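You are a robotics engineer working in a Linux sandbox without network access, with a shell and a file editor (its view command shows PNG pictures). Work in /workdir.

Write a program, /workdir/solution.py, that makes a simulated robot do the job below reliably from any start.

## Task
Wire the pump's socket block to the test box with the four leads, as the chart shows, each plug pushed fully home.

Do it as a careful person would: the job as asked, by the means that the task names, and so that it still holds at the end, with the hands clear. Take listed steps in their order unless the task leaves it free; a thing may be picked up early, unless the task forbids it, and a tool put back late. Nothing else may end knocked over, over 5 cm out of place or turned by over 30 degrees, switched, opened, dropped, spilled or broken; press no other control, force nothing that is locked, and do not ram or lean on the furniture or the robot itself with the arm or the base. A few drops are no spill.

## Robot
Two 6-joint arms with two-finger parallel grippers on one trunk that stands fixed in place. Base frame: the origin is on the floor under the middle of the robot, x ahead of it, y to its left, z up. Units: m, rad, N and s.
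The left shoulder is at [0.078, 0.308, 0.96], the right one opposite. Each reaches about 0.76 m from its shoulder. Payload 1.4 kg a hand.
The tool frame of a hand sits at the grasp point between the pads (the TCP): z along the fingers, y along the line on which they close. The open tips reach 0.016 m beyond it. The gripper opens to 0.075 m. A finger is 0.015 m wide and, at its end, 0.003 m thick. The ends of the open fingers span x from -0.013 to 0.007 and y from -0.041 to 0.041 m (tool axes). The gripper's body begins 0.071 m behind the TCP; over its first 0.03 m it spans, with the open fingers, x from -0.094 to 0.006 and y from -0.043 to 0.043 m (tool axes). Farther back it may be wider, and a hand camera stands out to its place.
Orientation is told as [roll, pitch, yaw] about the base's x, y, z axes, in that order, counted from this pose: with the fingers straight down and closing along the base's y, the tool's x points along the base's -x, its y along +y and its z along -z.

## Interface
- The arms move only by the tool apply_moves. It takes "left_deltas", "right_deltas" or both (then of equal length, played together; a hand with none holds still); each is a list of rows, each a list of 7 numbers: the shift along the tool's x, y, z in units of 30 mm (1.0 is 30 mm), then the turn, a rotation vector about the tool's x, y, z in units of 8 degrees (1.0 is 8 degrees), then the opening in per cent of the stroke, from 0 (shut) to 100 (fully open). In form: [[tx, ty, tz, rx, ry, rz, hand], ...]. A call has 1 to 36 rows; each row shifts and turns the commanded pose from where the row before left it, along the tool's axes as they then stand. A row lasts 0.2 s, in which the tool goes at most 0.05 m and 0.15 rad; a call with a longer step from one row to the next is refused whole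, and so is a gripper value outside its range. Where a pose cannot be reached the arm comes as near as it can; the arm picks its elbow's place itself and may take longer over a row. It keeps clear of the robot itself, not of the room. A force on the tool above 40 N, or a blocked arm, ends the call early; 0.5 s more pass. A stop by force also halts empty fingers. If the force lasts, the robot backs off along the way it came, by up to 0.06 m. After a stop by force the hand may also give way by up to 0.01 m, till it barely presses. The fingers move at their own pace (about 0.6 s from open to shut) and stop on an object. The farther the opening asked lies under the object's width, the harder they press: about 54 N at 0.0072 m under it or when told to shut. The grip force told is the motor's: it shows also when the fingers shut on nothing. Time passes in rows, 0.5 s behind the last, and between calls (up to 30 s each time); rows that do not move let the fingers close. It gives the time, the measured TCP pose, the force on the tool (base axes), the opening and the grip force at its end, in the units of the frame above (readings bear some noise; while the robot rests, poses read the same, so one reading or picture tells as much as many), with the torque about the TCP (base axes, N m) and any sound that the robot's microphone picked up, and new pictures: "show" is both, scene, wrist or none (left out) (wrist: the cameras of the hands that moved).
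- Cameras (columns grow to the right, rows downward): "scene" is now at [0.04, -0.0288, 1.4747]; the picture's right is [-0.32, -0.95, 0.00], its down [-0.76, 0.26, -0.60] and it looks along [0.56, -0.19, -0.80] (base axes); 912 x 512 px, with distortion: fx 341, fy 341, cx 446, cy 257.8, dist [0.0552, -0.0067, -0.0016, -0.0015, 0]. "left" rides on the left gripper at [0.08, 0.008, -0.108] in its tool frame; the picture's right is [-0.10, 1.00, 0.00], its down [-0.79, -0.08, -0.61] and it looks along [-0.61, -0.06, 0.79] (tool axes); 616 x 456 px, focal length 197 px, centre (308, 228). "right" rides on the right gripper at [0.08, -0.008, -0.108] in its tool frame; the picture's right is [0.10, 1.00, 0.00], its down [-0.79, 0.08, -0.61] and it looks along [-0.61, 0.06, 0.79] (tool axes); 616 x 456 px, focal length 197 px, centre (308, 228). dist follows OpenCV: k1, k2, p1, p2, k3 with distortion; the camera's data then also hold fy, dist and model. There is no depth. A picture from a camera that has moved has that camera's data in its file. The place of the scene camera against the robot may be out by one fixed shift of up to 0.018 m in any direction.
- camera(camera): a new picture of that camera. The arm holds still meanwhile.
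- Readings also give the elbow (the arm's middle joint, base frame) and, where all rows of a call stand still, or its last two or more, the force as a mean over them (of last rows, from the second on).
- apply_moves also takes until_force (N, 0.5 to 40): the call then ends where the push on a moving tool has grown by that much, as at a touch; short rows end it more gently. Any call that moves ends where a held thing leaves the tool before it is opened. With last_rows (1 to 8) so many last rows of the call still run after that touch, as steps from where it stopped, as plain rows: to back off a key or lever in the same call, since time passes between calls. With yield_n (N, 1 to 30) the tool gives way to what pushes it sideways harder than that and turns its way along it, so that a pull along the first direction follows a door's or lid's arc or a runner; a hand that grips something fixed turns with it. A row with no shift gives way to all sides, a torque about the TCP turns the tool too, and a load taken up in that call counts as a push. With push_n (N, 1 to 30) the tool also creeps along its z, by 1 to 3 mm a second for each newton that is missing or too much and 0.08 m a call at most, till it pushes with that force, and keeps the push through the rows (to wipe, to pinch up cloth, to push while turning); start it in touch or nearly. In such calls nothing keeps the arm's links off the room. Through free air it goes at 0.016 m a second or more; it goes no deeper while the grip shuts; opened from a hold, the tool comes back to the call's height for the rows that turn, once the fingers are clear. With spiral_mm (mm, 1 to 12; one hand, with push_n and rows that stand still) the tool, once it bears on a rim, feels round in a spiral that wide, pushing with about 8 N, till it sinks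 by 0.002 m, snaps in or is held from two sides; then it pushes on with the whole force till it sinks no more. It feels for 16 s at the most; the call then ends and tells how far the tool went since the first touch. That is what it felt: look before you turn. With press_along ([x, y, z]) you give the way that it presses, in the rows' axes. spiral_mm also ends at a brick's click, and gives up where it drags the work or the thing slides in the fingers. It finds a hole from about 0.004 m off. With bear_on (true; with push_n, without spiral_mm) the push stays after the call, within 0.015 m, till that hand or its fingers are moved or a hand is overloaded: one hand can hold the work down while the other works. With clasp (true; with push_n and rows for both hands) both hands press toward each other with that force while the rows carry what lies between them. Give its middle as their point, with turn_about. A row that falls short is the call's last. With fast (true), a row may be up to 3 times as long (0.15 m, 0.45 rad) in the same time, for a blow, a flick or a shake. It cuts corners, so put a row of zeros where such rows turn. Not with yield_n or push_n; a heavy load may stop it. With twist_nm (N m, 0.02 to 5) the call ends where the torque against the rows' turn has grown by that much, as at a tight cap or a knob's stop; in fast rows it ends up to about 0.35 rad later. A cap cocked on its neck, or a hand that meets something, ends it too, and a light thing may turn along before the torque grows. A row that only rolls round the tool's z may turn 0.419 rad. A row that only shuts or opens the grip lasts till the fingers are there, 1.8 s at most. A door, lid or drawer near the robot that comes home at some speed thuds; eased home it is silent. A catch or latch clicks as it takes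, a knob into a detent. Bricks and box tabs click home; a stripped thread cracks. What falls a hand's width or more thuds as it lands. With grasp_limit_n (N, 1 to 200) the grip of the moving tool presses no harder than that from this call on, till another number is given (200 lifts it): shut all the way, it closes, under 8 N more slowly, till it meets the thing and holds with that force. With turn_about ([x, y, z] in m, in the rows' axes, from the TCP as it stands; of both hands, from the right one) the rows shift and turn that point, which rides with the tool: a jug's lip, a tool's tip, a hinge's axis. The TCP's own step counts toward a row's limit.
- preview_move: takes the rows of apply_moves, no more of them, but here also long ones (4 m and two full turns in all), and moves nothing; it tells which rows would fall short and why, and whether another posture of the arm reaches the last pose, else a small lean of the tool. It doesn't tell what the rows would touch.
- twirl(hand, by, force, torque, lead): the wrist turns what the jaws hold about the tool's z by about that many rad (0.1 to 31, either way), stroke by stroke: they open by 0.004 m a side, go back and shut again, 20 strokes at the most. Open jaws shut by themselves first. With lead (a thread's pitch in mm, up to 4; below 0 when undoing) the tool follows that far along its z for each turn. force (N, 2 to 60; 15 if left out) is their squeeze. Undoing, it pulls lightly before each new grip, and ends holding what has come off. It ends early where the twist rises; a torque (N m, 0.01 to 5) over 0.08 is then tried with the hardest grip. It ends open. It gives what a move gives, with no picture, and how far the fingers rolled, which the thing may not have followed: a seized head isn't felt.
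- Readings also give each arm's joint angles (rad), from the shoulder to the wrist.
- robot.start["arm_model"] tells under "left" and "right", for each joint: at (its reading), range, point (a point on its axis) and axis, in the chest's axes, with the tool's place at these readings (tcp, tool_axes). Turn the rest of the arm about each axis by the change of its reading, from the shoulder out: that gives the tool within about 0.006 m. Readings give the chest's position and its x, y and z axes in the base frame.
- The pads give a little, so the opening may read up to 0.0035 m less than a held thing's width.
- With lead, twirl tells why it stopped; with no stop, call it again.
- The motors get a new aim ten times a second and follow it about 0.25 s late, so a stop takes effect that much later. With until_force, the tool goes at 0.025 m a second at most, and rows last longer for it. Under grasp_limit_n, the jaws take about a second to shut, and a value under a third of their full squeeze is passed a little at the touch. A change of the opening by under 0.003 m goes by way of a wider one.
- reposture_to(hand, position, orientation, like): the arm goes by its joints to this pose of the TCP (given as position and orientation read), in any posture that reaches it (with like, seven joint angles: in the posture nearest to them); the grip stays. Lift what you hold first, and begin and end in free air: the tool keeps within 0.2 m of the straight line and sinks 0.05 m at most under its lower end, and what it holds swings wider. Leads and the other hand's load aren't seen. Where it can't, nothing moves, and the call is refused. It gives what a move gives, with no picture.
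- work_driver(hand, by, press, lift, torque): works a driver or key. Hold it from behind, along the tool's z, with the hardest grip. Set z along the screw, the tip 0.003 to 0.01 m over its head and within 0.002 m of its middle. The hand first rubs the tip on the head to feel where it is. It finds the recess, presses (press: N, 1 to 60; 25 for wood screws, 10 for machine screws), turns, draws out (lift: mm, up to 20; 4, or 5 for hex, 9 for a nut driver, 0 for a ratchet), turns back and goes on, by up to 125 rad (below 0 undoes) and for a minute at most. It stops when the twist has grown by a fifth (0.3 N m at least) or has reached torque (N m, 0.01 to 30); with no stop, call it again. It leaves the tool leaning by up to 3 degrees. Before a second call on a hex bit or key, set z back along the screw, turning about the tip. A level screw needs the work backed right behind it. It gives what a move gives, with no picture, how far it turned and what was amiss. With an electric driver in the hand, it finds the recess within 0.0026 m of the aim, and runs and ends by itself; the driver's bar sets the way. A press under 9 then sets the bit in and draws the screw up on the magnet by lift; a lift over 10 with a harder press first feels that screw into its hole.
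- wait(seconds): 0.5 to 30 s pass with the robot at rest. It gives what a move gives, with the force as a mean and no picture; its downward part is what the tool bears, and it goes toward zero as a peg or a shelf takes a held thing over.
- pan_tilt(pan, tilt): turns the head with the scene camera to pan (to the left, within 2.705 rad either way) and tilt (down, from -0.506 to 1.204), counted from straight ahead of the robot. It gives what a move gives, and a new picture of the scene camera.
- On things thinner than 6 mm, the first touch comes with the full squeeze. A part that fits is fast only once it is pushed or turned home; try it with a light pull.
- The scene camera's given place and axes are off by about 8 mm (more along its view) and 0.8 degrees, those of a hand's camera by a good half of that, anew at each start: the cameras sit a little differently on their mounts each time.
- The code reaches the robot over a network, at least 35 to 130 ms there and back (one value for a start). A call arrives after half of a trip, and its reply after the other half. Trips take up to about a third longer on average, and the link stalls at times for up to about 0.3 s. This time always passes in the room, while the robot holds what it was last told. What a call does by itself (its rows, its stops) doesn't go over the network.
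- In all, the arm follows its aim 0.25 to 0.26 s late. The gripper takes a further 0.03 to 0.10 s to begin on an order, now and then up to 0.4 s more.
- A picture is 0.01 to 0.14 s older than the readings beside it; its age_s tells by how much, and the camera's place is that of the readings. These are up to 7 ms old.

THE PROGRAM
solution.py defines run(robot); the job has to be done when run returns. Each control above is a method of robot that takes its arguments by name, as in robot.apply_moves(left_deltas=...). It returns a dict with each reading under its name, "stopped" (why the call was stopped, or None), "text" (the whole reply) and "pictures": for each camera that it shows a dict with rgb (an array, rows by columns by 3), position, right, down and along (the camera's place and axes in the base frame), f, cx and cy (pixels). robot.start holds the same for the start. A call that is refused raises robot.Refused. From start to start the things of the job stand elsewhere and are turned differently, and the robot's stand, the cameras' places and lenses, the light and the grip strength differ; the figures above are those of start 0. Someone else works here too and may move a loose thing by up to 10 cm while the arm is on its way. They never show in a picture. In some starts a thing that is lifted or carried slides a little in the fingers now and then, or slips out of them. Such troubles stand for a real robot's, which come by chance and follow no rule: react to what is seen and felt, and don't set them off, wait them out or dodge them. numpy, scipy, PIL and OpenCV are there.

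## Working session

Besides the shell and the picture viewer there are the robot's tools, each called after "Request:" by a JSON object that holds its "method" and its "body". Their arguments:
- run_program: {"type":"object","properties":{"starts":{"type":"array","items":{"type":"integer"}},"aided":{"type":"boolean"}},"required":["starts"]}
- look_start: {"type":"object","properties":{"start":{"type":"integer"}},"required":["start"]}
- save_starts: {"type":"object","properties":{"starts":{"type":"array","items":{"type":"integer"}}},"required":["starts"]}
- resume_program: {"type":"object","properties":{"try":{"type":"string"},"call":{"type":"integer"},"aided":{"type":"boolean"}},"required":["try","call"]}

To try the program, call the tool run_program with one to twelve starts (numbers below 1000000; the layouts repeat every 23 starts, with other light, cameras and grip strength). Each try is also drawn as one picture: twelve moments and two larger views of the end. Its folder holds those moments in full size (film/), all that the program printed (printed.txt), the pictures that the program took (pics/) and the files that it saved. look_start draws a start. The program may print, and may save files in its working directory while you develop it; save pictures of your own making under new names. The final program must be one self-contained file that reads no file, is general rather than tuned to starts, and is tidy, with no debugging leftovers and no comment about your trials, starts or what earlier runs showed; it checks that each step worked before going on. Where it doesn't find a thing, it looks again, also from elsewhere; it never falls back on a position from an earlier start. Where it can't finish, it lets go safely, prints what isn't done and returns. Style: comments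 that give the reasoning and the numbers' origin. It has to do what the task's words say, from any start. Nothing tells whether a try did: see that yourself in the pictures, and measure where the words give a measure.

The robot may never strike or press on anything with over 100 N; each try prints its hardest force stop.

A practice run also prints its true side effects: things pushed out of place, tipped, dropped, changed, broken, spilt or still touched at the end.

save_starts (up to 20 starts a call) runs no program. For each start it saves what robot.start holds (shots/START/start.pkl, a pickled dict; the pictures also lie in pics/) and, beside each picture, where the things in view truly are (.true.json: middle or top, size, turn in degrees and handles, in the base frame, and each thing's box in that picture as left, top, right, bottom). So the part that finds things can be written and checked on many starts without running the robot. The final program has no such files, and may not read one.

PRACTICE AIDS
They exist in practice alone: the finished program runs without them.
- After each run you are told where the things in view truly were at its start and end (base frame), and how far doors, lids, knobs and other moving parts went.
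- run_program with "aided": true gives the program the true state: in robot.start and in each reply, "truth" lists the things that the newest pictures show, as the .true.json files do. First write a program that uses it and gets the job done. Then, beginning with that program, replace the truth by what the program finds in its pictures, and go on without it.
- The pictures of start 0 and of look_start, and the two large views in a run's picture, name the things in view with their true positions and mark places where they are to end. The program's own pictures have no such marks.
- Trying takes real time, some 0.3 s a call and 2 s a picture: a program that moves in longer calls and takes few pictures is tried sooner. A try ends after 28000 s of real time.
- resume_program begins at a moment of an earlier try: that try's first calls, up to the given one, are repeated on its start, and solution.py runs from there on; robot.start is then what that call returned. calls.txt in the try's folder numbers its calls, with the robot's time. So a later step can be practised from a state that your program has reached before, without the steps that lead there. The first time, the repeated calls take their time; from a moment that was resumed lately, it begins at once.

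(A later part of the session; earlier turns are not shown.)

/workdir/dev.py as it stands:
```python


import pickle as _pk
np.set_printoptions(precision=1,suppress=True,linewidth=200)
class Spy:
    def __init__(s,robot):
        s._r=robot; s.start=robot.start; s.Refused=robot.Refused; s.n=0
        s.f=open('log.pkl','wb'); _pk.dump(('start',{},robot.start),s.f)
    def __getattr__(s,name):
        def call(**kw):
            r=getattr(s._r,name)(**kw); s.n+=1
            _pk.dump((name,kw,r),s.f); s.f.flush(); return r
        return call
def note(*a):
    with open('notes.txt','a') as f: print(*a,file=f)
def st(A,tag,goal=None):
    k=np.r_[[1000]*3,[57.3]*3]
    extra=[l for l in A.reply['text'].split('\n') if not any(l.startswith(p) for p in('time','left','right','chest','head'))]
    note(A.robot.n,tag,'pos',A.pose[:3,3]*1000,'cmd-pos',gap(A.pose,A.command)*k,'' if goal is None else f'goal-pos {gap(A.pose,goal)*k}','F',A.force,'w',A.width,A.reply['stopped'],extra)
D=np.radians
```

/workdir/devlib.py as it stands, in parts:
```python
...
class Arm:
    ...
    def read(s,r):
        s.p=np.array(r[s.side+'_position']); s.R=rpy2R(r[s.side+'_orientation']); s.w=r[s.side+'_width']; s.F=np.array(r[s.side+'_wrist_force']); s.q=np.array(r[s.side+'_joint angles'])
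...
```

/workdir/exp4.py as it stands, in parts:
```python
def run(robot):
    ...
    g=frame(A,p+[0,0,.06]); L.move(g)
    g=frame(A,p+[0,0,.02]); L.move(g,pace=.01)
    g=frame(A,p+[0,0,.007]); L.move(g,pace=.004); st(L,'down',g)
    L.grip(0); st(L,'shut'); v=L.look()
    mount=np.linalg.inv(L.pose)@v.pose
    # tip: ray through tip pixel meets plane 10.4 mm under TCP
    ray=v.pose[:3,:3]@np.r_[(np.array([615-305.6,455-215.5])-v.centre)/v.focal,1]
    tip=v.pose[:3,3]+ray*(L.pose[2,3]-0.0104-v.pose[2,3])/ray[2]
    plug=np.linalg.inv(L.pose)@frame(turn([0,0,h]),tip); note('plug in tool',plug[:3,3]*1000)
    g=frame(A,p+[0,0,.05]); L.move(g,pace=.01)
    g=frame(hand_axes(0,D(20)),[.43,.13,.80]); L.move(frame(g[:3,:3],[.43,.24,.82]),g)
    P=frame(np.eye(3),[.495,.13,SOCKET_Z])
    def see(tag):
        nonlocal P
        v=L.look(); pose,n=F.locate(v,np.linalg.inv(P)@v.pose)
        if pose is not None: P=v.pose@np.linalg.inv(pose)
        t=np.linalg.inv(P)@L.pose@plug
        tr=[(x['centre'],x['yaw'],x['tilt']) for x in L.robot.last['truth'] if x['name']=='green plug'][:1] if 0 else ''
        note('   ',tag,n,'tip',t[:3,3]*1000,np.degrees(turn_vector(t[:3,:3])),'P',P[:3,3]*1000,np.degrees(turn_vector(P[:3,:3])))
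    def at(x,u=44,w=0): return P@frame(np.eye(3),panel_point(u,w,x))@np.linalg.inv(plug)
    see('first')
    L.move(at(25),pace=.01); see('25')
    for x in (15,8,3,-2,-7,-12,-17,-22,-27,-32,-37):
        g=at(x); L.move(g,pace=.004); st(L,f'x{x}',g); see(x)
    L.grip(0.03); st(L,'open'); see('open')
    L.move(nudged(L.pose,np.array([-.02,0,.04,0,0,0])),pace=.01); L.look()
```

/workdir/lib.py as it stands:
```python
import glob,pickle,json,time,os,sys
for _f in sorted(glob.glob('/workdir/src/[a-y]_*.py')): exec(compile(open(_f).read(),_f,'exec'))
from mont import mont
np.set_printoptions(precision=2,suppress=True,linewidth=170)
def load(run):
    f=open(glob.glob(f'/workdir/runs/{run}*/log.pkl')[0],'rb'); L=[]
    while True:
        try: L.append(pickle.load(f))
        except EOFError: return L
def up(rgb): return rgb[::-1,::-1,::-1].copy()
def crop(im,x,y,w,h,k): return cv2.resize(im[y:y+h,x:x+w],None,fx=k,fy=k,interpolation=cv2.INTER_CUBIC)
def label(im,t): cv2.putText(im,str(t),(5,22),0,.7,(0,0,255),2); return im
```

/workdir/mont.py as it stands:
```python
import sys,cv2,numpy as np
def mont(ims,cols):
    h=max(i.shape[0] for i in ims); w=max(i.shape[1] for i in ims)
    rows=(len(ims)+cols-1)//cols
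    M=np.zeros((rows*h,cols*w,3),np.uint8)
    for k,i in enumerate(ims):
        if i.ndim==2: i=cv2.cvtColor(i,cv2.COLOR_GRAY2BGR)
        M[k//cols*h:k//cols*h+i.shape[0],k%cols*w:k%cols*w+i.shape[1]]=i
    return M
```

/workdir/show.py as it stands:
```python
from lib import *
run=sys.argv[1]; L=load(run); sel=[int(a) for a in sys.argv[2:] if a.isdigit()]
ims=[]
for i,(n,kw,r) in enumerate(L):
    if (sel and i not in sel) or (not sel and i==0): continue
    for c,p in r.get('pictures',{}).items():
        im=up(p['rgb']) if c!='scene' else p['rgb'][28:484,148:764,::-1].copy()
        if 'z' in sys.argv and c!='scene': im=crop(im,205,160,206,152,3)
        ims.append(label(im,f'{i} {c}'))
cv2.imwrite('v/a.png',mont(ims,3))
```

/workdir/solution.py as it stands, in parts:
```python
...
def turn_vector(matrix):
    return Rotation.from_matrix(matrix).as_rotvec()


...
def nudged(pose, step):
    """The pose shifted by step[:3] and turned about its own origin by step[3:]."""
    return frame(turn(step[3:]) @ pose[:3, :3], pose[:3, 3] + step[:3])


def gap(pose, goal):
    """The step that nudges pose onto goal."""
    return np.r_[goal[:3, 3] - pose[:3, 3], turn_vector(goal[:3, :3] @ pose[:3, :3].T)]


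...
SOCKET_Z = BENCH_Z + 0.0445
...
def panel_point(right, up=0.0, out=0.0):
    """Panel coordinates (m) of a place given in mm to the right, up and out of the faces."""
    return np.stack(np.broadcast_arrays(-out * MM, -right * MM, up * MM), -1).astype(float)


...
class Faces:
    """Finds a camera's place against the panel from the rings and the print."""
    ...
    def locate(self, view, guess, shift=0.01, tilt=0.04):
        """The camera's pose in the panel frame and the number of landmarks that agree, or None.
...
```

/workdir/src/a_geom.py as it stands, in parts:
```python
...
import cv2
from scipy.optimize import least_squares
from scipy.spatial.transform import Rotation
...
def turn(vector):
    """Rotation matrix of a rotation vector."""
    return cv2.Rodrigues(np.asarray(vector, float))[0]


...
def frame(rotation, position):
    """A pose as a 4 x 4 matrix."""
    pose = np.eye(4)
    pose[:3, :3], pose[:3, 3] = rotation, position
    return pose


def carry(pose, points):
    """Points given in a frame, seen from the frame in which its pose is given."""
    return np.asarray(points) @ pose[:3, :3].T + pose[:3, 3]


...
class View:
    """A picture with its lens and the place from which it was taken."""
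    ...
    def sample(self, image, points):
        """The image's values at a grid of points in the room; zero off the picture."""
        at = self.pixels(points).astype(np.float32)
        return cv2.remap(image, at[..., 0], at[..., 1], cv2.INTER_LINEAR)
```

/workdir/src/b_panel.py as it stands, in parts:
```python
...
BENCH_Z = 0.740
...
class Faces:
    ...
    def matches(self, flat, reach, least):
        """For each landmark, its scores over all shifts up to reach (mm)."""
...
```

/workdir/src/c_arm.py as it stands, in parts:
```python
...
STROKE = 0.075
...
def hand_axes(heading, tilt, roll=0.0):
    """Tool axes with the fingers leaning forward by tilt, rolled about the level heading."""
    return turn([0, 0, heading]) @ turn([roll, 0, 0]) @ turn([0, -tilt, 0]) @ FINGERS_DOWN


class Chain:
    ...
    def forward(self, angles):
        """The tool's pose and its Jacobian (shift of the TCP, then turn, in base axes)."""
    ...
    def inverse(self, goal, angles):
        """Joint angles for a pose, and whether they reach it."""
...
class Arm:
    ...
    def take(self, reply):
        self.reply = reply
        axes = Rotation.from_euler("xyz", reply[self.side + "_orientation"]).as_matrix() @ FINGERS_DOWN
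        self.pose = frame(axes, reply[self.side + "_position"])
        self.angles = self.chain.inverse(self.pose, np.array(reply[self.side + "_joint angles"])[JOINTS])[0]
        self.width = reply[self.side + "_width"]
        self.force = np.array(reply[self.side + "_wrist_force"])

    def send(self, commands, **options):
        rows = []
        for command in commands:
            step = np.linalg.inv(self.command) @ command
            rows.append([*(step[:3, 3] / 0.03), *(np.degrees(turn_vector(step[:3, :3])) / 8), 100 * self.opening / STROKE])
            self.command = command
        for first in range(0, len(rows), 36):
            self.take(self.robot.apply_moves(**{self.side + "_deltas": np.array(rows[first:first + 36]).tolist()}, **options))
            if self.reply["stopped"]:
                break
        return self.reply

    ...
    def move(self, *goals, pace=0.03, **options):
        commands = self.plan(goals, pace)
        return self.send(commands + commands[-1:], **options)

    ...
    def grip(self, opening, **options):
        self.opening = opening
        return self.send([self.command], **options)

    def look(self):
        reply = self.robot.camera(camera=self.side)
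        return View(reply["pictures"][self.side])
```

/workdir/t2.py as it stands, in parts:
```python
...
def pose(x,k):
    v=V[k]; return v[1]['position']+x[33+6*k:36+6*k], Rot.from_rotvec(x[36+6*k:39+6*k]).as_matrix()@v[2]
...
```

View /workdir/v/a.png

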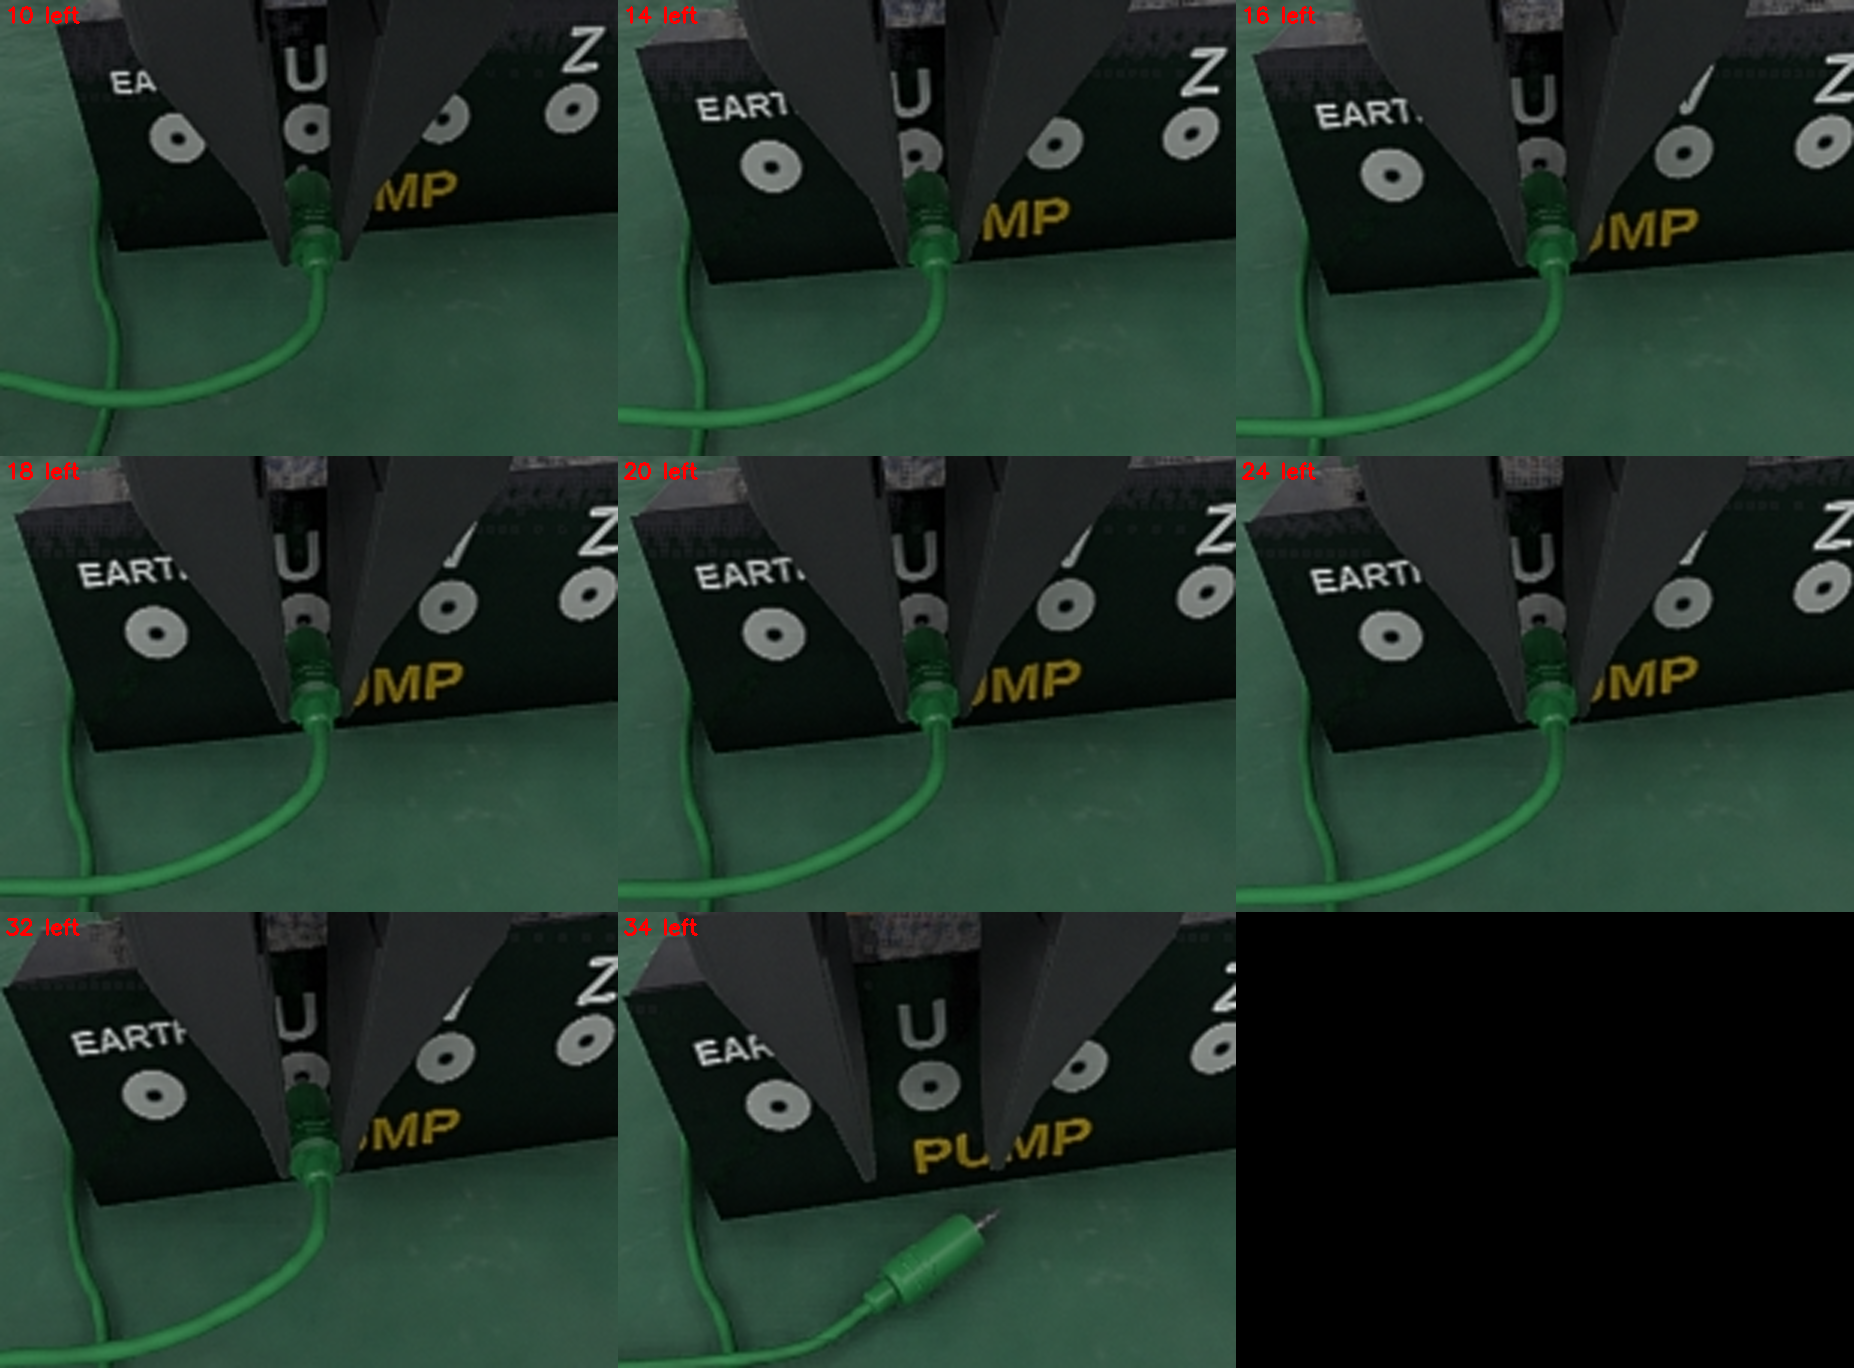

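```bash
cd /workdir; cat > t7.py <<'E'
from lib import *
class R0: pass
rows=[]
for run in ['005','006']:
    L=load(run); rb=R0(); rb.start=L[0][2]; A=Arm(rb,'left')
    for n,kw,r in L[1:]:
        if n!='apply_moves' or 'left_deltas' not in kw: continue
        for d in kw['left_deltas']: A.command=A.command@frame(turn(np.radians(8)*np.array(d[3:6])),0.03*np.array(d[:3]))
        A.take(r); qc=A.chain.inverse(A.command,A.angles)[0]; Jm=A.chain.forward(A.angles)[1]
        tau=Jm.T@np.r_[r['left_wrist_force'],r['left_moment']]
        rows.append(np.r_[qc-A.angles,tau])
        if run=='006': print((qc-A.angles)*1000,tau)
rows=np.array(rows)
for j in range(6):
    k=np.polyfit(rows[:,j],rows[:,6+j],1); print(j,k,np.std(rows[:,6+j]-np.polyval(k,rows[:,j])))
E
python3 t7.py
```

```text
[  0.86  19.75 -17.37 -12.65  12.25   8.34] [ 0.18  1.38  2.56  1.94 -0.12 -0.13]
[ -0.19  18.56  16.73 -19.11   6.13   6.1 ] [-0.12 -1.06 -0.67 -0.13  0.01 -0.01]
[ -1.23  32.15   8.45 -23.95 -15.18   3.08] [-0.15 -2.55 -1.89 -0.61  0.17 -0.02]
[  2.18  30.91   9.77 -29.01 -26.47   4.88] [-0.47 -1.73 -0.18  0.6   0.28 -0.12]
[  3.95 -29.4  -13.54   5.67 -14.37   4.91] [ 0.35  0.91  0.51  0.05 -0.05 -0.03]
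[ -2.15  19.46 -16.4   13.99  11.76   8.25] [-0.39  0.46  1.56  1.02  0.08 -0.14]
[  4.87  20.82 -17.78  12.41  13.66   4.09] [-0.28  0.56  1.87  1.29  0.09 -0.17]
[ -3.91  19.12 -11.97   5.18 -13.3   -9.47] [-0.1   0.76  2.16  1.45  0.08 -0.11]
[ -5.38  19.96 -16.46   7.21 -11.96  -7.  ] [-0.25  0.74  1.52  0.95  0.14 -0.03]
[ -3.38  21.82 -19.68  10.61  14.24  -8.32] [-0.04  0.34  1.71  1.26 -0.02 -0.08]
[ -7.19  24.17 -16.77 -10.24  16.46  -5.62] [ 0.67 -0.05  1.88  1.61 -0.14 -0.09]
[-13.5   34.24 -29.1  -39.55  16.16  -5.19] [ 0.99 -0.19  2.12  1.89 -0.25 -0.01]
[-17.36  31.93 -19.77 -83.81  16.18  -5.73] [ 1.41 -1.33  1.23  1.63 -0.32 -0.04]
[-20.12  39.25 -25.02 -92.78  22.27  -4.82] [ 1.45 -1.55  1.51  1.97 -0.32  0.01]
[ -24.79   39.91  -27.91 -113.32   28.16   -5.52] [ 1.45 -0.63  2.97  2.93 -0.35 -0.06]
[ -25.93   40.34  -23.28 -137.92   37.36   -5.69] [ 1.62 -0.57  3.02  2.97 -0.43 -0.11]
[ -27.08   46.46  -30.26 -147.37   46.01   -2.45] [ 2.01 -1.52  2.52  3.03 -0.55 -0.07]
[ -29.5    45.54  -25.75 -172.14   51.7    -1.69] [ 1.73 -1.24  2.83  3.26 -0.48 -0.09]
[ -22.72   43.    -26.85 -152.08   44.85    8.29] [ 1.45 -1.38  2.15  2.51 -0.4  -0.21]
0 [-66.42  -0.05] 0.28105332523181686
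1 [-25.49   0.08] 1.2062492618281477
2 [-96.27   0.03] 0.6675274257846268
3 [-14.32   0.45] 1.1734855844482401
4 [-7.99 -0.01] 0.12137413710547498
5 [-7.26 -0.05] 0.06476522465819731
```

```bash
cd /workdir; python3 - <<'E'
s=open('src/c_arm.py').read()
s=s.replace('''        for command in commands:
            step = np.linalg.inv(self.command) @ command
            rows.append([*(step[:3, 3] / 0.03), *(np.degrees(turn_vector(step[:3, :3])) / 8), 100 * self.opening / STROKE])
            self.command = command
''','''        for command in commands:
            leap = gap(self.command, command)
            for left in range(int(max(np.linalg.norm(leap[:3]) / 0.049, np.linalg.norm(leap[3:]) / 0.145)), -1, -1):
                following = nudged(self.command, gap(self.command, command) / (left + 1))
                step = np.linalg.inv(self.command) @ following
                rows.append([*(step[:3, 3] / 0.03), *(np.degrees(turn_vector(step[:3, :3])) / 8), 100 * self.opening / STROKE])
                self.command = following
''')
open('src/c_arm.py','w').write(s)
s=open('exp4.py').read()
a=s.index("    see('first')")
open('exp_head.py','w').write(s[:a].replace("plug=np.linalg.inv(L.pose)@frame(turn([0,0,h]),tip)","plug=np.linalg.inv(L.pose)@frame(turn([0,0,h]),tip+0.003*fw-[0,0,.0024])"))
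E
cat exp_head.py - > exp5.py <<'E'
    K=np.array([80,80,80,10,10,10.])
    def flex(q,f):
        T,Jm=L.chain.forward(q); tip=(T@plug)[:3,3]
        return Jm.T@np.r_[f,np.cross(tip-T[:3,3],f)]/K
    see('first')
    L.move(at(25),pace=.01); see('25')
    for x in (15,9,4,0,-2):
        g=at(x); L.move(g,pace=.004); st(L,f'x{x}',g); see(x)
    q0=L.chain.inverse(L.command,L.angles)[0]; qa=L.angles
    for f in (2,4,6,8,10,12,15,18,21):
        qa2=L.chain.inverse(at(-min(16,1-(np.linalg.inv(P)@L.pose@plug)[0,3]*-1000)),L.angles)[0]
        c=L.chain.forward(q0+(qa2-qa)+flex(L.angles,f*P[:3,0]))[0]
        L.send([c,c,c]); st(L,f'f{f}'); note('      dq',(L.chain.inverse(L.command,L.angles)[0]-L.angles)*1000); see(f)
    L.send([nudged(L.command,gap(L.command,L.pose)*k) for k in (.25,.5,.75,1)]); st(L,'relax'); see('relax')
    L.grip(0.03); st(L,'open'); see('open')
    L.move(nudged(L.pose,np.array([-.02,0,.04,0,0,0])),pace=.01); L.look()
E
cat src/[a-c]_*.py dev.py exp5.py > solution.py
cat > tr.py <<'E'
from lib import *
for i,(n,kw,r) in enumerate(load(sys.argv[1])):
    if n=='camera': print(i,[(x['centre'],x['yaw'],x['tilt']) for x in r['truth'] if 'plug' in x['name'] and x['centre'][2]>.76],end=' ')
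E
```

```text
(no output)
```

Request:
{"method": "run_program", "body": {"starts": [0], "aided": true}}

```text
start 0: the program ran to its end; ended at 45 s after 44 calls; force stops 0; side effects: none; picture: runs/007_start0/film.png
truly, at the start (base frame, m): green test lead middle [0.453, 0.199, 0.743]; green plug middle [0.579, 0.242, 0.747], turned -82.0 degrees; green plug middle [0.587, 0.189, 0.747], turned -83.0 degrees; red test lead middle [0.407, -0.533, 0.743]; red plug middle [0.54, -0.524, 0.747], turned -98.0 degrees; red plug middle [0.532, -0.577, 0.747], turned -98.0 degrees; blue test lead middle [0.435, 0.299, 0.744]; blue plug middle [0.518, 0.405, 0.747], turned -51.0 degrees; blue plug middle [0.552, 0.362, 0.747], turned -54.0 degrees; yellow test lead middle [0.571, -0.403, 0.743]; yellow plug middle [0.697, -0.36, 0.747], turned -83.0 degrees; yellow plug middle [0.704, -0.414, 0.747], turned -83.0 degrees
truly, at the end (base frame, m): green test lead middle [0.417, 0.178, 0.746]; green plug middle [0.317, 0.126, 0.748], turned 155.0 degrees; red test lead middle [0.407, -0.533, 0.743]; red plug middle [0.54, -0.524, 0.747], turned -98.0 degrees; red plug middle [0.532, -0.577, 0.747], turned -98.0 degrees; blue test lead middle [0.435, 0.288, 0.743]; blue plug middle [0.519, 0.404, 0.747], turned -49.0 degrees; blue plug middle [0.541, 0.352, 0.747], turned -47.0 degrees; yellow test lead middle [0.571, -0.403, 0.743]; yellow plug middle [0.697, -0.36, 0.747], turned -83.0 degrees; yellow plug middle [0.704, -0.414, 0.747], turned -83.0 degrees
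```

```bash
cd /workdir; r=$(ls runs | tail -1); cat runs/$r/notes.txt; python3 show.py $r z 16 20 24 28 38 44; python3 tr.py $r
```

```text
3 down pos [567.6 239.5 758.9] cmd-pos [ -5.7  -0.4 -17.9  -0.6   1.4  -0. ] goal-pos [-0.5  0.8 -4.9  0.1  0.2 -0.1] F [ 1.7 -0.1  4.3] w 0.0402 None []
4 shut pos [566.  246.4 758.2] cmd-pos [ -4.1  -7.3 -17.2  -1.5   0.9  -0.5]  F [0.6 1.4 6.3] w 0.0118 None []
plug in tool [-36.8  -2.5  26.9]
    first 15 tip [-26.5  -3.4   2.7] [-2.7  1.2  1. ] P [499.9 127.9 786.4] [ 1.8 -1.4 -1.8]
    25 13 tip [-25.6 -39.9  -2. ] [ 0.4 -0.   0.3] P [500.3 124.6 788.2] [ 1.7 -1.4 -1.9]
11 x15 pos [439.5  83.9 798.4] cmd-pos [ 0.  -0.3 -4.8 -0.   1.1 -0.4] goal-pos [ 0.3  0.3 -0.1  0.  -0.2  0.1] F [-5.6  3.3  0.4] w 0.0118 None []
    15 14 tip [-17.  -45.9   0.4] [ 0.1 -0.  -0.2] P [501.9 126.1 787.7] [ 1.5 -1.2 -1.9]
13 x9 pos [446.1  84.6 798.2] cmd-pos [ 1.   0.5 -4.5 -0.3  1.1 -0.5] goal-pos [ 1.5  0.9  0.  -0.2 -0.1  0.1] F [-4.6  3.2 -0.5] w 0.0118 None []
    9 14 tip [-11.2 -45.2   0.2] [ 0.2  0.2 -0. ] P [502.8 126.3 787.4] [ 1.5 -1.3 -2. ]
15 x4 pos [452.9  84.7 798.1] cmd-pos [-0.   0.6 -4.7  0.1  1.1 -0.2] goal-pos [ 0.4  0.9 -0.1  0.3 -0.2  0.4] F [-4.9  2.9  1. ] w 0.0117 None []
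    4 15 tip [ -4.3 -45.7   0.1] [-0.3  0.2 -0.4] P [502.7 126.8 787.3] [ 1.5 -1.3 -1.9]
17 x0 pos [455.9  86.6 798.3] cmd-pos [ 3.5  3.7 -4.4  1.1  0.4  0.2] goal-pos [ 1.3 -0.7 -0.3 -0.3  0.  -0. ] F [-5.2  2.8  0.3] w 0.0117 None []
    0 15 tip [ -1.4 -44.5   0.5] [ 0.1  0.1 -0.1] P [502.7 128.  787.4] [ 1.7 -1.4 -1.9]
19 x-2 pos [458.1  86.  797.9] cmd-pos [ 2.1  0.4 -4.8 -0.1  0.8 -0.1] goal-pos [ 1.2  0.9 -0.   0.  -0.3  0.3] F [-5.1  3.8  1.4] w 0.0117 None []
    -2 15 tip [  0.9 -44.5  -0. ] [ 0.1  0.3 -0.3] P [502.6 127.2 787. ] [ 1.5 -1.3 -1.9]
21 f2 pos [460.5  86.2 797.4] cmd-pos [15.7 -2.2  1.6 -1.1 -2.5  0.5]  F [-7.7  2.4 -1. ] w 0.0117 None []
      dq [-11.1  12.1 -19.3 -41.7   3.4  -3.7]
    2 15 tip [  2.6 -44.7  -0.9] [ 0.1  0.2 -0.2] P [503.2 127.9 787.6] [ 1.6 -1.5 -1.8]
23 f4 pos [462.5  86.6 797.5] cmd-pos [30.8 -4.5  8.9 -1.8 -5.8  1.2]  F [-9.6  3.7  0.5] w 0.0117 None []
      dq [-15.5  10.1 -33.1 -81.2  23.5  -2.6]
    4 15 tip [  3.8 -44.6  -0.9] [-0.1  0.1 -0.2] P [504.  128.2 787.9] [ 1.7 -1.6 -1.7]
25 f6 pos [466.1  86.7 797.7] cmd-pos [43.8 -6.4 16.8 -2.4 -8.7  1.9]  F [-9.6  2.3 -1. ] w 0.0117 None []
      dq [ -18.7    7.8  -46.5 -114.1   40.2   -2.1]
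    6 15 tip [  6.6 -44.9  -0.9] [-0.3 -0.1  0.1] P [504.9 128.8 788.4] [ 1.6 -1.9 -1.8]
27 f8 pos [468.1  87.1 797.8] cmd-pos [ 59.7  -7.8  26.1  -3.2 -12.1   2.4]  F [-14.4   3.5  -0.6] w 0.0117 None []
      dq [ -26.     5.9  -60.3 -159.5   53.7   -8. ]
    8 15 tip [  7.7 -44.9  -0.8] [-0.3 -0.2  0.2] P [505.8 129.4 788.6] [ 1.7 -2.  -1.7]
29 f10 pos [469.3  87.9 798.2] cmd-pos [ 74.4  -9.2  35.6  -4.2 -15.3   3.2]  F [-14.4   2.5  -1.6] w 0.0117 None []
      dq [ -32.2    5.2  -74.3 -202.3   67.4   -7.7]
    10 15 tip [  8.3 -44.4  -0.8] [-0.2 -0.2  0.2] P [506.4 129.7 789. ] [ 1.7 -2.2 -1.6]
31 f12 pos [470.9  88.  798.5] cmd-pos [ 87.5 -10.1  46.3  -4.9 -18.7   4.2]  F [-19.3   3.5  -1.9] w 0.0117 None []
      dq [ -35.6   -1.3  -78.9 -249.6   87.7   -3.6]
    12 15 tip [  9.2 -44.8  -0.6] [-0.4 -0.1  0. ] P [507.1 130.1 789.1] [ 1.7 -2.3 -1.6]
33 f15 pos [473.8  88.5 798.7] cmd-pos [105.7 -10.8  63.3  -6.1 -23.3   5.5]  F [-19.7   2.5  -2.1] w 0.0117 None []
      dq [ -41.9   -5.6  -96.1 -307.9  110.4   -2.7]
    15 14 tip [ 11.2 -44.7  -0.7] [-0.5 -0.3  0. ] P [507.9 130.7 789.7] [ 1.8 -2.6 -1.4]
35 f18 pos [474.8  89.3 799. ] cmd-pos [125.7 -10.7  83.1  -7.8 -28.5   7.5]  F [-26.    4.5  -0.9] w 0.0117 None []
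      dq [ -51.   -11.3 -111.2 -380.2  135.3    6.6]
    18 14 tip [ 11.  -44.7  -0.7] [-0.2 -0.2 -0.6] P [509.  131.2 789.9] [ 1.8 -2.7 -1.3]
37 f21 pos [470.2  87.2 797.9] cmd-pos [148.2  -6.8 104.6  -9.1 -34.4  10. ]  F [-0.7 -1.2  1.6] w 0.0117 stopped in row 3 (left hand): the arm was blocked (hand on something outside); the commanded pose is now the measured one ['stops so far: 1', 'stopped in row 3 (left hand): the arm was blocked (hand on something outside); the commanded pose is now the measured one']
      dq [ -64.8  -17.7 -126.5 -459.2  172.8   11.9]
    21 14 tip [ 11.5 -44.5  -0.5] [-0.3 -0.2 -0.8] P [504.1 128.4 787.9] [ 1.6 -1.8 -1.8]
39 relax pos [303.1 133.9 787.3] cmd-pos [167.1 -46.7  10.6  -9.9 -32.6   8.2]  F [ 3.7 -2.  -3.4] w 0.0117 None ['stops so far: 1']
    relax 7 tip [-161.4    3.2  -27.2] [ 9.4 31.1 -8. ] P [494.1 116.1 780.7] [ 0.  -0.  -3.4]
41 open pos [301.  134.1 789.5] cmd-pos [169.2 -46.9   8.4  -9.8 -33.4   8.4]  F [ 3.4 -1.5 -2.4] w 0.03 None ['stops so far: 1']
    open 8 tip [-164.3    3.3  -25.2] [ 9.2 31.8 -8.2] P [494.4 115.9 780.6] [-0.  -0.1 -3.4]
5 [] 8 [([0.441, 0.131, 0.789], -87.0, 90)] 10 [([0.442, 0.094, 0.784], -87.0, 91)] 12 [([0.451, 0.088, 0.786], -88.0, 91)] 14 [([0.458, 0.088, 0.786], -88.0, 91)] 16 [([0.465, 0.088, 0.786], -88.0, 91)] 18 [([0.468, 0.09, 0.786], -88.0, 91)] 20 [([0.47, 0.09, 0.785], -88.0, 91)] 22 [([0.472, 0.089, 0.785], -88.0, 91)] 24 [([0.473, 0.089, 0.784], -88.0, 91)] 26 [([0.476, 0.089, 0.784], -88.0, 92)] 28 [([0.477, 0.089, 0.784], -88.0, 92)] 30 [([0.478, 0.089, 0.784], -88.0, 92)] 32 [([0.479, 0.089, 0.784], -88.0, 92)] 34 [([0.481, 0.089, 0.784], -88.0, 92)] 36 [([0.481, 0.09, 0.784], -89.0, 92)] 38 [([0.481, 0.09, 0.784], -89.0, 91)] 40 [([0.31, 0.139, 0.771], -112.0, 59)] 42 [] 44 []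 
```

View /workdir/v/a.png

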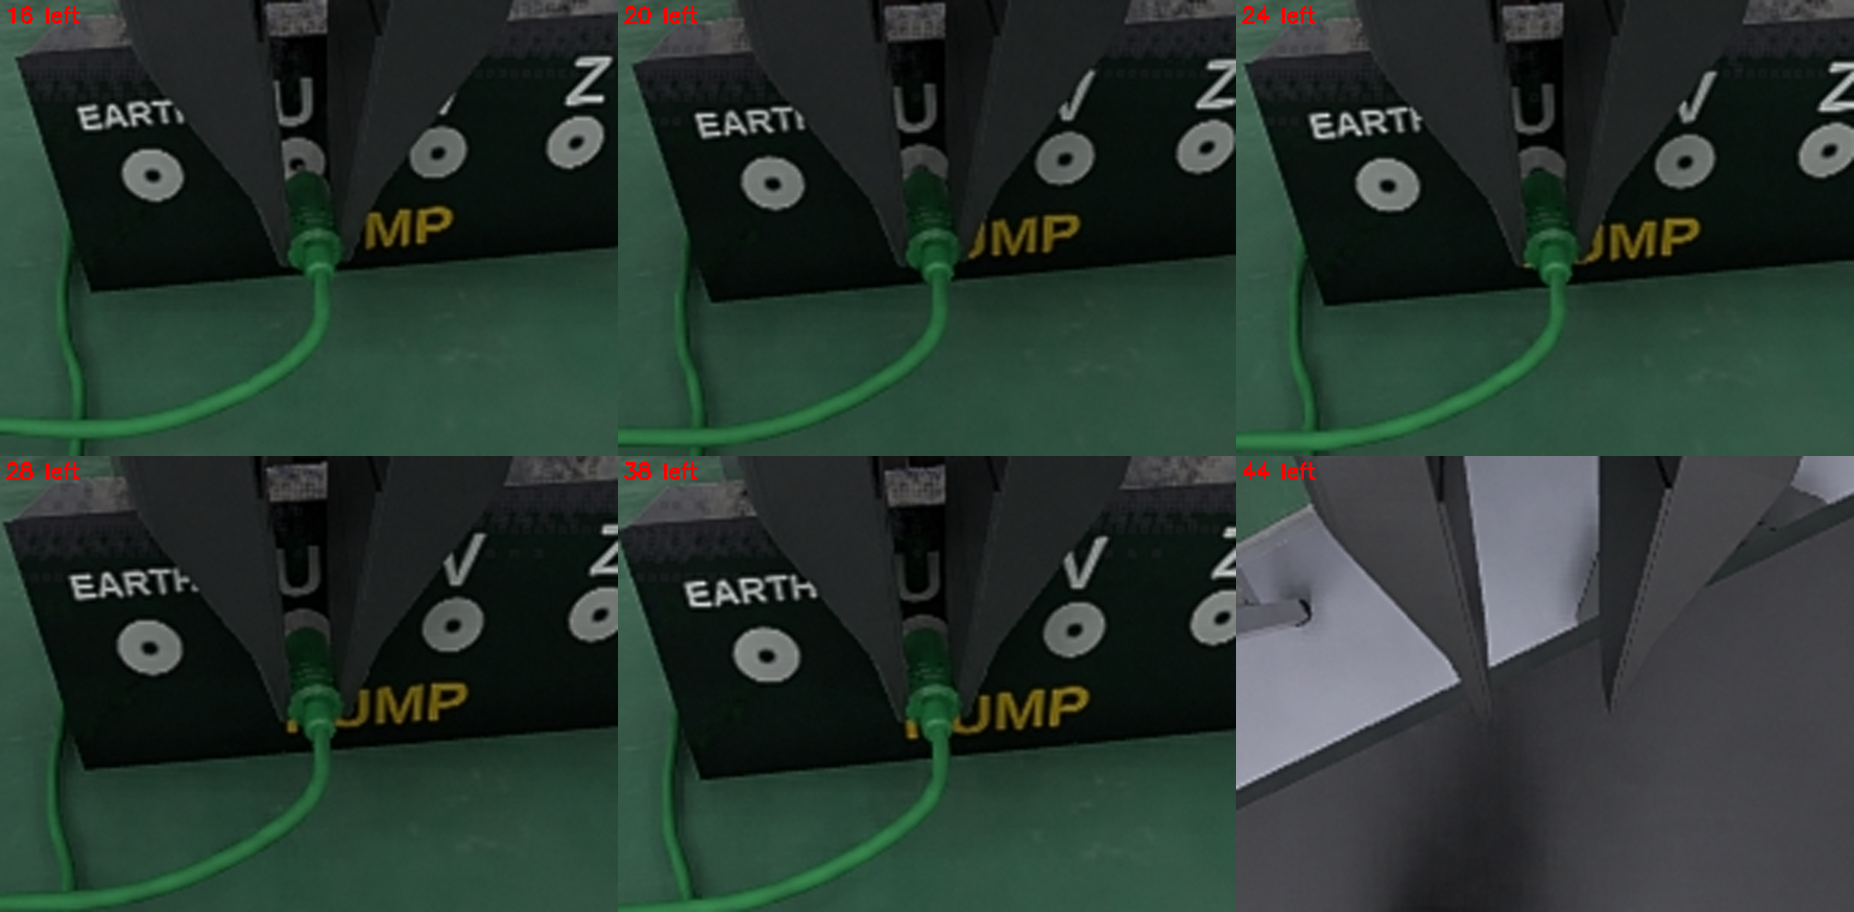

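```bash
cd /workdir
python3 - <<'E'
s=open('src/c_arm.py').read()
s=s.replace('''            if self.reply["stopped"]:
                break''','''            if self.reply["stopped"]:
                self.command = self.pose.copy()
                break''')
open('src/c_arm.py','w').write(s)
E
cat > exp6.py <<'E'
def run(robot):
    robot=Spy(robot); F=Faces(); K=np.array([80,80,80,10,10,10.])
    for side,u in (('right',290),('left',44)):
        L=Arm(robot,side); home=L.pose
        P=frame(turn([0,0,D(-2)]),[.495,.13,SOCKET_Z])
        L.opening=0.012
        def see(tag):
            nonlocal P
            v=L.look(); pose,n=F.locate(v,np.linalg.inv(P)@v.pose)
            if pose is not None: P=v.pose@np.linalg.inv(pose)
            t=np.linalg.inv(P)@L.pose
            note('   ',tag,n,'tcp',t[:3,3]*1000,'tilt',round(np.degrees(np.arcsin(t[0,2])),1),'F',L.force)
        def at(x,tilt): return P@frame(hand_axes(0,D(tilt)),panel_point(u,9,x))
        L.move(nudged(at(90,25),np.array([0,0,.06,0,0,0])),at(90,25)); see('first')
        for tilt in (20,30,35,40,45,50):
            L.move(at(80,tilt)); L.move(at(65,tilt),pace=.01)
            for x in range(60,0,-5):
                g=at(x,tilt); L.move(g,pace=.005)
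                if gap(L.pose,g)[0]>0.006: break
            see(f'{side} tilt {tilt}')
            L.move(at(80,tilt),pace=.01)
        if side=='right': L.move(nudged(L.pose,np.array([0,0,.08,0,0,0])),home)
    # camera clearance over the bench
    for tilt in (35,45,52,58):
        L.move(frame(hand_axes(0,D(tilt)),[.46,.08,.80]))
        for z in np.arange(.785,.735,-.005):
            g=frame(hand_axes(0,D(tilt)),[.46,.08,z]); L.move(g,pace=.005)
            if gap(L.pose,g)[2]<-0.006: break
        see(f'bench {tilt}')
    L.move(frame(hand_axes(0,D(40)),[.40,.1,.85]))
    R=Arm(robot,'right'); R.take(L.reply); R.command=R.pose.copy()
    R.move(frame(hand_axes(D(40),D(30)),[.38,-.25,.92]),frame(hand_axes(D(90),D(55)),[.40,-.04,.87])); R.look()
E
cat src/[a-c]_*.py dev.py exp6.py > solution.py
```

```text
(no output)
```

Request:
{"method": "run_program", "body": {"starts": [0], "aided": true}}

```text
start 0: the program ran to its end; ended at 242 s after 212 calls; force stops 0; side effects: none; picture: runs/008_start0/film.png
truly, at the start (base frame, m): green test lead middle [0.453, 0.199, 0.743]; green plug middle [0.579, 0.242, 0.747], turned -82.0 degrees; green plug middle [0.587, 0.189, 0.747], turned -83.0 degrees; red test lead middle [0.407, -0.533, 0.743]; red plug middle [0.54, -0.524, 0.747], turned -98.0 degrees; red plug middle [0.532, -0.577, 0.747], turned -98.0 degrees; blue test lead middle [0.435, 0.299, 0.744]; blue plug middle [0.518, 0.405, 0.747], turned -51.0 degrees; blue plug middle [0.552, 0.362, 0.747], turned -54.0 degrees; yellow test lead middle [0.571, -0.403, 0.743]; yellow plug middle [0.697, -0.36, 0.747], turned -83.0 degrees; yellow plug middle [0.704, -0.414, 0.747], turned -83.0 degrees
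truly, at the end (base frame, m): green test lead middle [0.453, 0.199, 0.743]; green plug middle [0.579, 0.242, 0.747], turned -82.0 degrees; blue test lead middle [0.435, 0.299, 0.744]; blue plug middle [0.518, 0.405, 0.747], turned -51.0 degrees; blue plug middle [0.552, 0.362, 0.747], turned -54.0 degrees; yellow test lead middle [0.571, -0.403, 0.743]; yellow plug middle [0.697, -0.36, 0.747], turned -83.0 degrees; yellow plug middle [0.704, -0.414, 0.747], turned -83.0 degrees
```

```bash
cd /workdir; r=$(ls runs | tail -1); cat runs/$r/notes.txt; python3 -c "
from lib import *
L=[r for n,k,r in load('$r') if n=='camera']
ims=[up(list(r['pictures'].values())[0]['rgb']) for r in (L[4],L[-5],L[-1])]
cv2.imwrite('v/a.png',mont(ims,3))"
```

```text
    first 12 tcp [ -98.6 -288.8    6.1] tilt 25.2 F [ 0.5 -1.1  1.2]
    right tilt 20 14 tcp [ -52.9 -288.9   10.1] tilt 18.9 F [-11.8  -1.9   5.7]
    right tilt 30 17 tcp [ -31.8 -291.4   13. ] tilt 28.0 F [-13.3  -2.4   8.7]
    right tilt 35 15 tcp [ -26.8 -290.6    9.9] tilt 33.0 F [-14.1  -2.1   7.9]
    right tilt 40 15 tcp [ -19.  -288.3    9.3] tilt 38.5 F [-12.5  -1.9   6.2]
    right tilt 45 16 tcp [ -11.8 -289.6   10. ] tilt 44.1 F [-12.2  -2.    8.3]
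    right tilt 50 16 tcp [ -12.4 -289.8    8.9] tilt 48.6 F [-12.3  -1.6   8.3]
    first 16 tcp [-100.4  -36.3    5.6] tilt 22.1 F [-0.6  0.1  2.2]
    left tilt 20 14 tcp [-33.1 -46.3  12.4] tilt 18.6 F [-9.2  2.7  3.9]
    left tilt 30 15 tcp [-27.8 -43.8   7.8] tilt 28.4 F [-8.9  4.   2.9]
    left tilt 35 15 tcp [-24.1 -44.    8.4] tilt 33.3 F [-12.5   3.5   6.1]
    left tilt 40 15 tcp [-21.5 -45.4   7.4] tilt 38.8 F [-9.5  3.6  3.8]
    left tilt 45 15 tcp [-21.6 -43.9   7.9] tilt 43.6 F [-9.6  2.9  5.7]
    left tilt 50 15 tcp [-22.  -45.8   7.7] tilt 48.9 F [-11.1   3.4   6.3]
    bench 35 11 tcp [-41.1 -47.6 -26. ] tilt 33.2 F [-5.1  1.3 11.8]
    bench 45 12 tcp [-41.6 -46.1 -28. ] tilt 43.4 F [-5.8  1.8 12.8]
    bench 52 13 tcp [-38.6 -47.2 -29.4] tilt 51.0 F [-12.1   5.5  14.4]
    bench 58 13 tcp [-39.3 -48.7 -28.5] tilt 55.7 F [-7.3  4.4 19.9]
```

View /workdir/v/a.png

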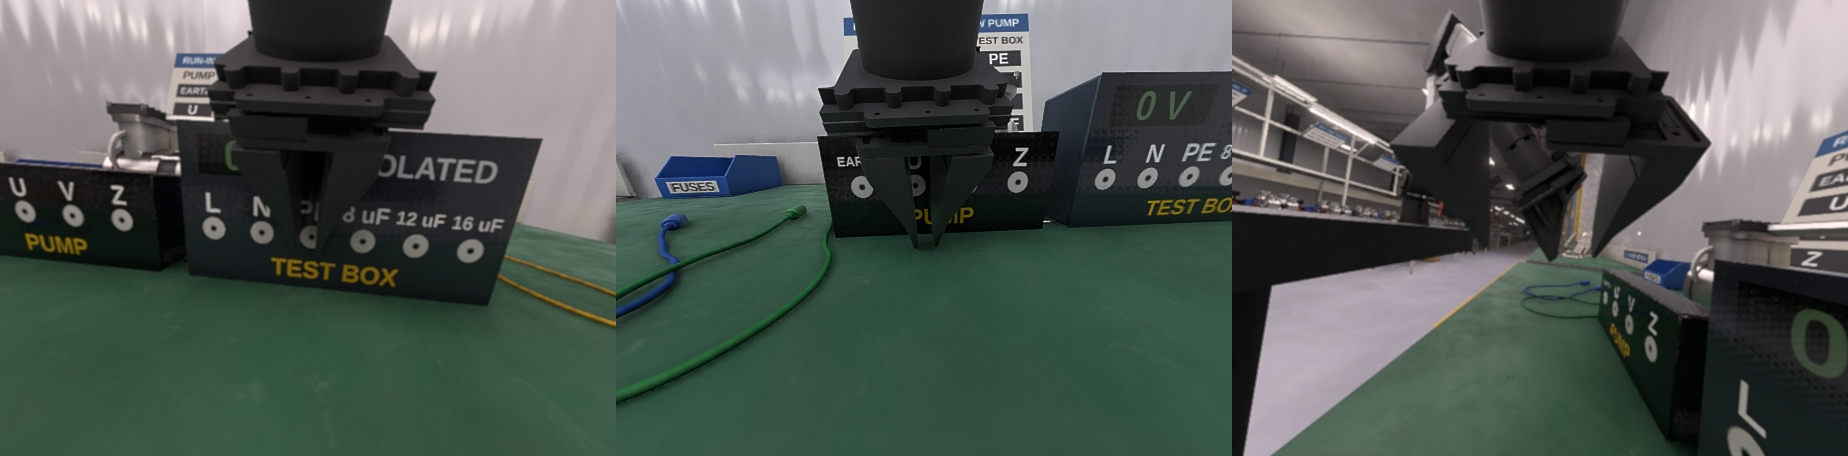

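```bash
cd /workdir
cat >> src/b_panel.py <<'E'

    def search(self, view):
        """The panel's pose on the bench as a distant view shows it, and how well it matches."""
        sheet = cv2.GaussianBlur(self.sheet, (0, 0), 1.5 * self.SCALE)[130:280:4, 80:1012:4]
        model = self.grid[130:280:4, 80:1012:4]
        red = view.rgb[..., 0].astype(np.float32)

        def placed(x):
            return frame(turn([0, 0, x[2]]), [x[0], x[1], SOCKET_Z])

        rows, columns = np.indices((110, 620))
        wall = panel_point(2.0 * columns - 620, 110 - 2.0 * rows)
        found = []
        for ahead in np.arange(0.40, 0.66, 0.05):
            for heading in np.radians(np.arange(-24, 25, 3)):
                plane = placed([ahead, 0, heading])
                scores = cv2.matchTemplate(view.sample(red, carry(plane, wall)), sheet, cv2.TM_CCOEFF_NORMED)
                row, column = np.unravel_index(np.argmax(scores), scores.shape)
                middle = panel_point(200.0)
                ray = carry(plane, wall[row, column] - model[0, 0] + middle) - view.pose[:3, 3]
                spot = view.pose[:3, 3] + ray * (SOCKET_Z - view.pose[2, 3]) / ray[2] - plane[:3, :3] @ middle
                found.append((scores[row, column], spot[0], spot[1], heading))

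        def mismatch(x):
            return -cv2.matchTemplate(view.sample(red, carry(placed(x), model)), sheet, cv2.TM_CCOEFF_NORMED)[0, 0]

        first = np.array(max(found)[1:])
        simplex = first + np.r_[[np.zeros(3)], np.diag([0.004, 0.004, 0.02])]
        best = minimize(mismatch, first, method="Nelder-Mead", options={"initial_simplex": simplex, "xatol": 2e-4})
        return placed(best.x), -best.fun
E
sed -i 's/from scipy.optimize import least_squares/from scipy.optimize import least_squares, minimize/' src/a_geom.py
cat > t8.py <<'E'
from lib import *
F=Faces(); out={}
for s in range(40):
    d=pickle.load(open(f'shots/{s}/start.pkl','rb')); v=View(d['pictures']['scene']); t=time.time()
    P,sc=F.search(v); out[s]=P
    print(s%23,P[:2,3]*1000,round(np.degrees(turn_vector(P[:3,:3])[2]),1),round(sc,2),end=' | ' if s%3<2 else '\n')
print(time.time()-t)
pickle.dump(out,open('v/panels.pkl','wb'))
ims=[]
for s in (0,3,9,11,15,19):
    d=pickle.load(open(f'shots/{s}/start.pkl','rb')); v=View(d['pictures']['scene'])
    Y,X=np.meshgrid(np.arange(.45,-.85,-.002),np.arange(.5,-.3,-.002))
    im=v.sample(v.rgb,carry(out[s],np.stack([X,Y,0*X+BENCH_Z-SOCKET_Z],-1)))[...,::-1].copy()
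    im[::50,::3]=255; im[::3,25::50]=255; im[250,::2]=(0,0,255); im[::2,225]=(0,0,255)
    ims.append(im)
cv2.imwrite('v/a.png',mont(ims,3))
E
python3 t8.py
```

```text
0 [507.3  140.96] 0.8 0.6 | 1 [497.75  69.51] 0.2 0.71 | 2 [491.72 150.65] -0.6 0.75
3 [493.31 138.85] 0.1 0.76 | 4 [504.9   56.58] 0.4 0.51 | 5 [487.87 126.29] 0.9 0.73
6 [496.43 112.34] -0.5 0.66 | 7 [494.74 121.55] -0.1 0.69 | 8 [496.5 135.4] -1.0 0.68
9 [510.2  137.05] -0.1 0.74 | 10 [509.37 115.93] -0.3 0.57 | 11 [527.67 237.99] -0.2 0.68
12 [508.55 125.49] -0.4 0.79 | 13 [501.15 200.09] -0.3 0.82 | 14 [500.16 147.91] 0.9 0.7
15 [501.24 186.63] 0.3 0.75 | 16 [512.29  23.57] -0.2 0.58 | 17 [510.78 114.62] -0.3 0.7
18 [512.27 129.58] 0.8 0.62 | 19 [492.29  33.79] -0.4 0.62 | 20 [492.74 113.62] -0.6 0.69
21 [516.53 162.25] -0.1 0.64 | 22 [508.92 141.59] -0.3 0.67 | 0 [514.35 138.94] -0.3 0.72
1 [516.35  61.83] 0.1 0.62 | 2 [494.77 129.05] -1.6 0.78 | 3 [491.19 125.68] 0.6 0.83
4 [486.14  85.5 ] 0.7 0.75 | 5 [499.41 125.36] 0.0 0.63 | 6 [512.93 131.76] 0.2 0.69
7 [504.43 128.37] 0.4 0.78 | 8 [504.36 120.06] -0.0 0.57 | 9 [505.55 103.49] -0.3 0.56
10 [505.37 119.41] 0.5 0.72 | 11 [465.44 222.47] 1.2 0.63 | 12 [503.75 139.77] 0.4 0.81
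13 [493.73 176.79] 0.0 0.67 | 14 [502.19 118.51] 0.1 0.66 | 15 [497.05 184.15] -0.8 0.76
16 [504.01  24.98] -0.0 0.67 | 1.7033593654632568
```

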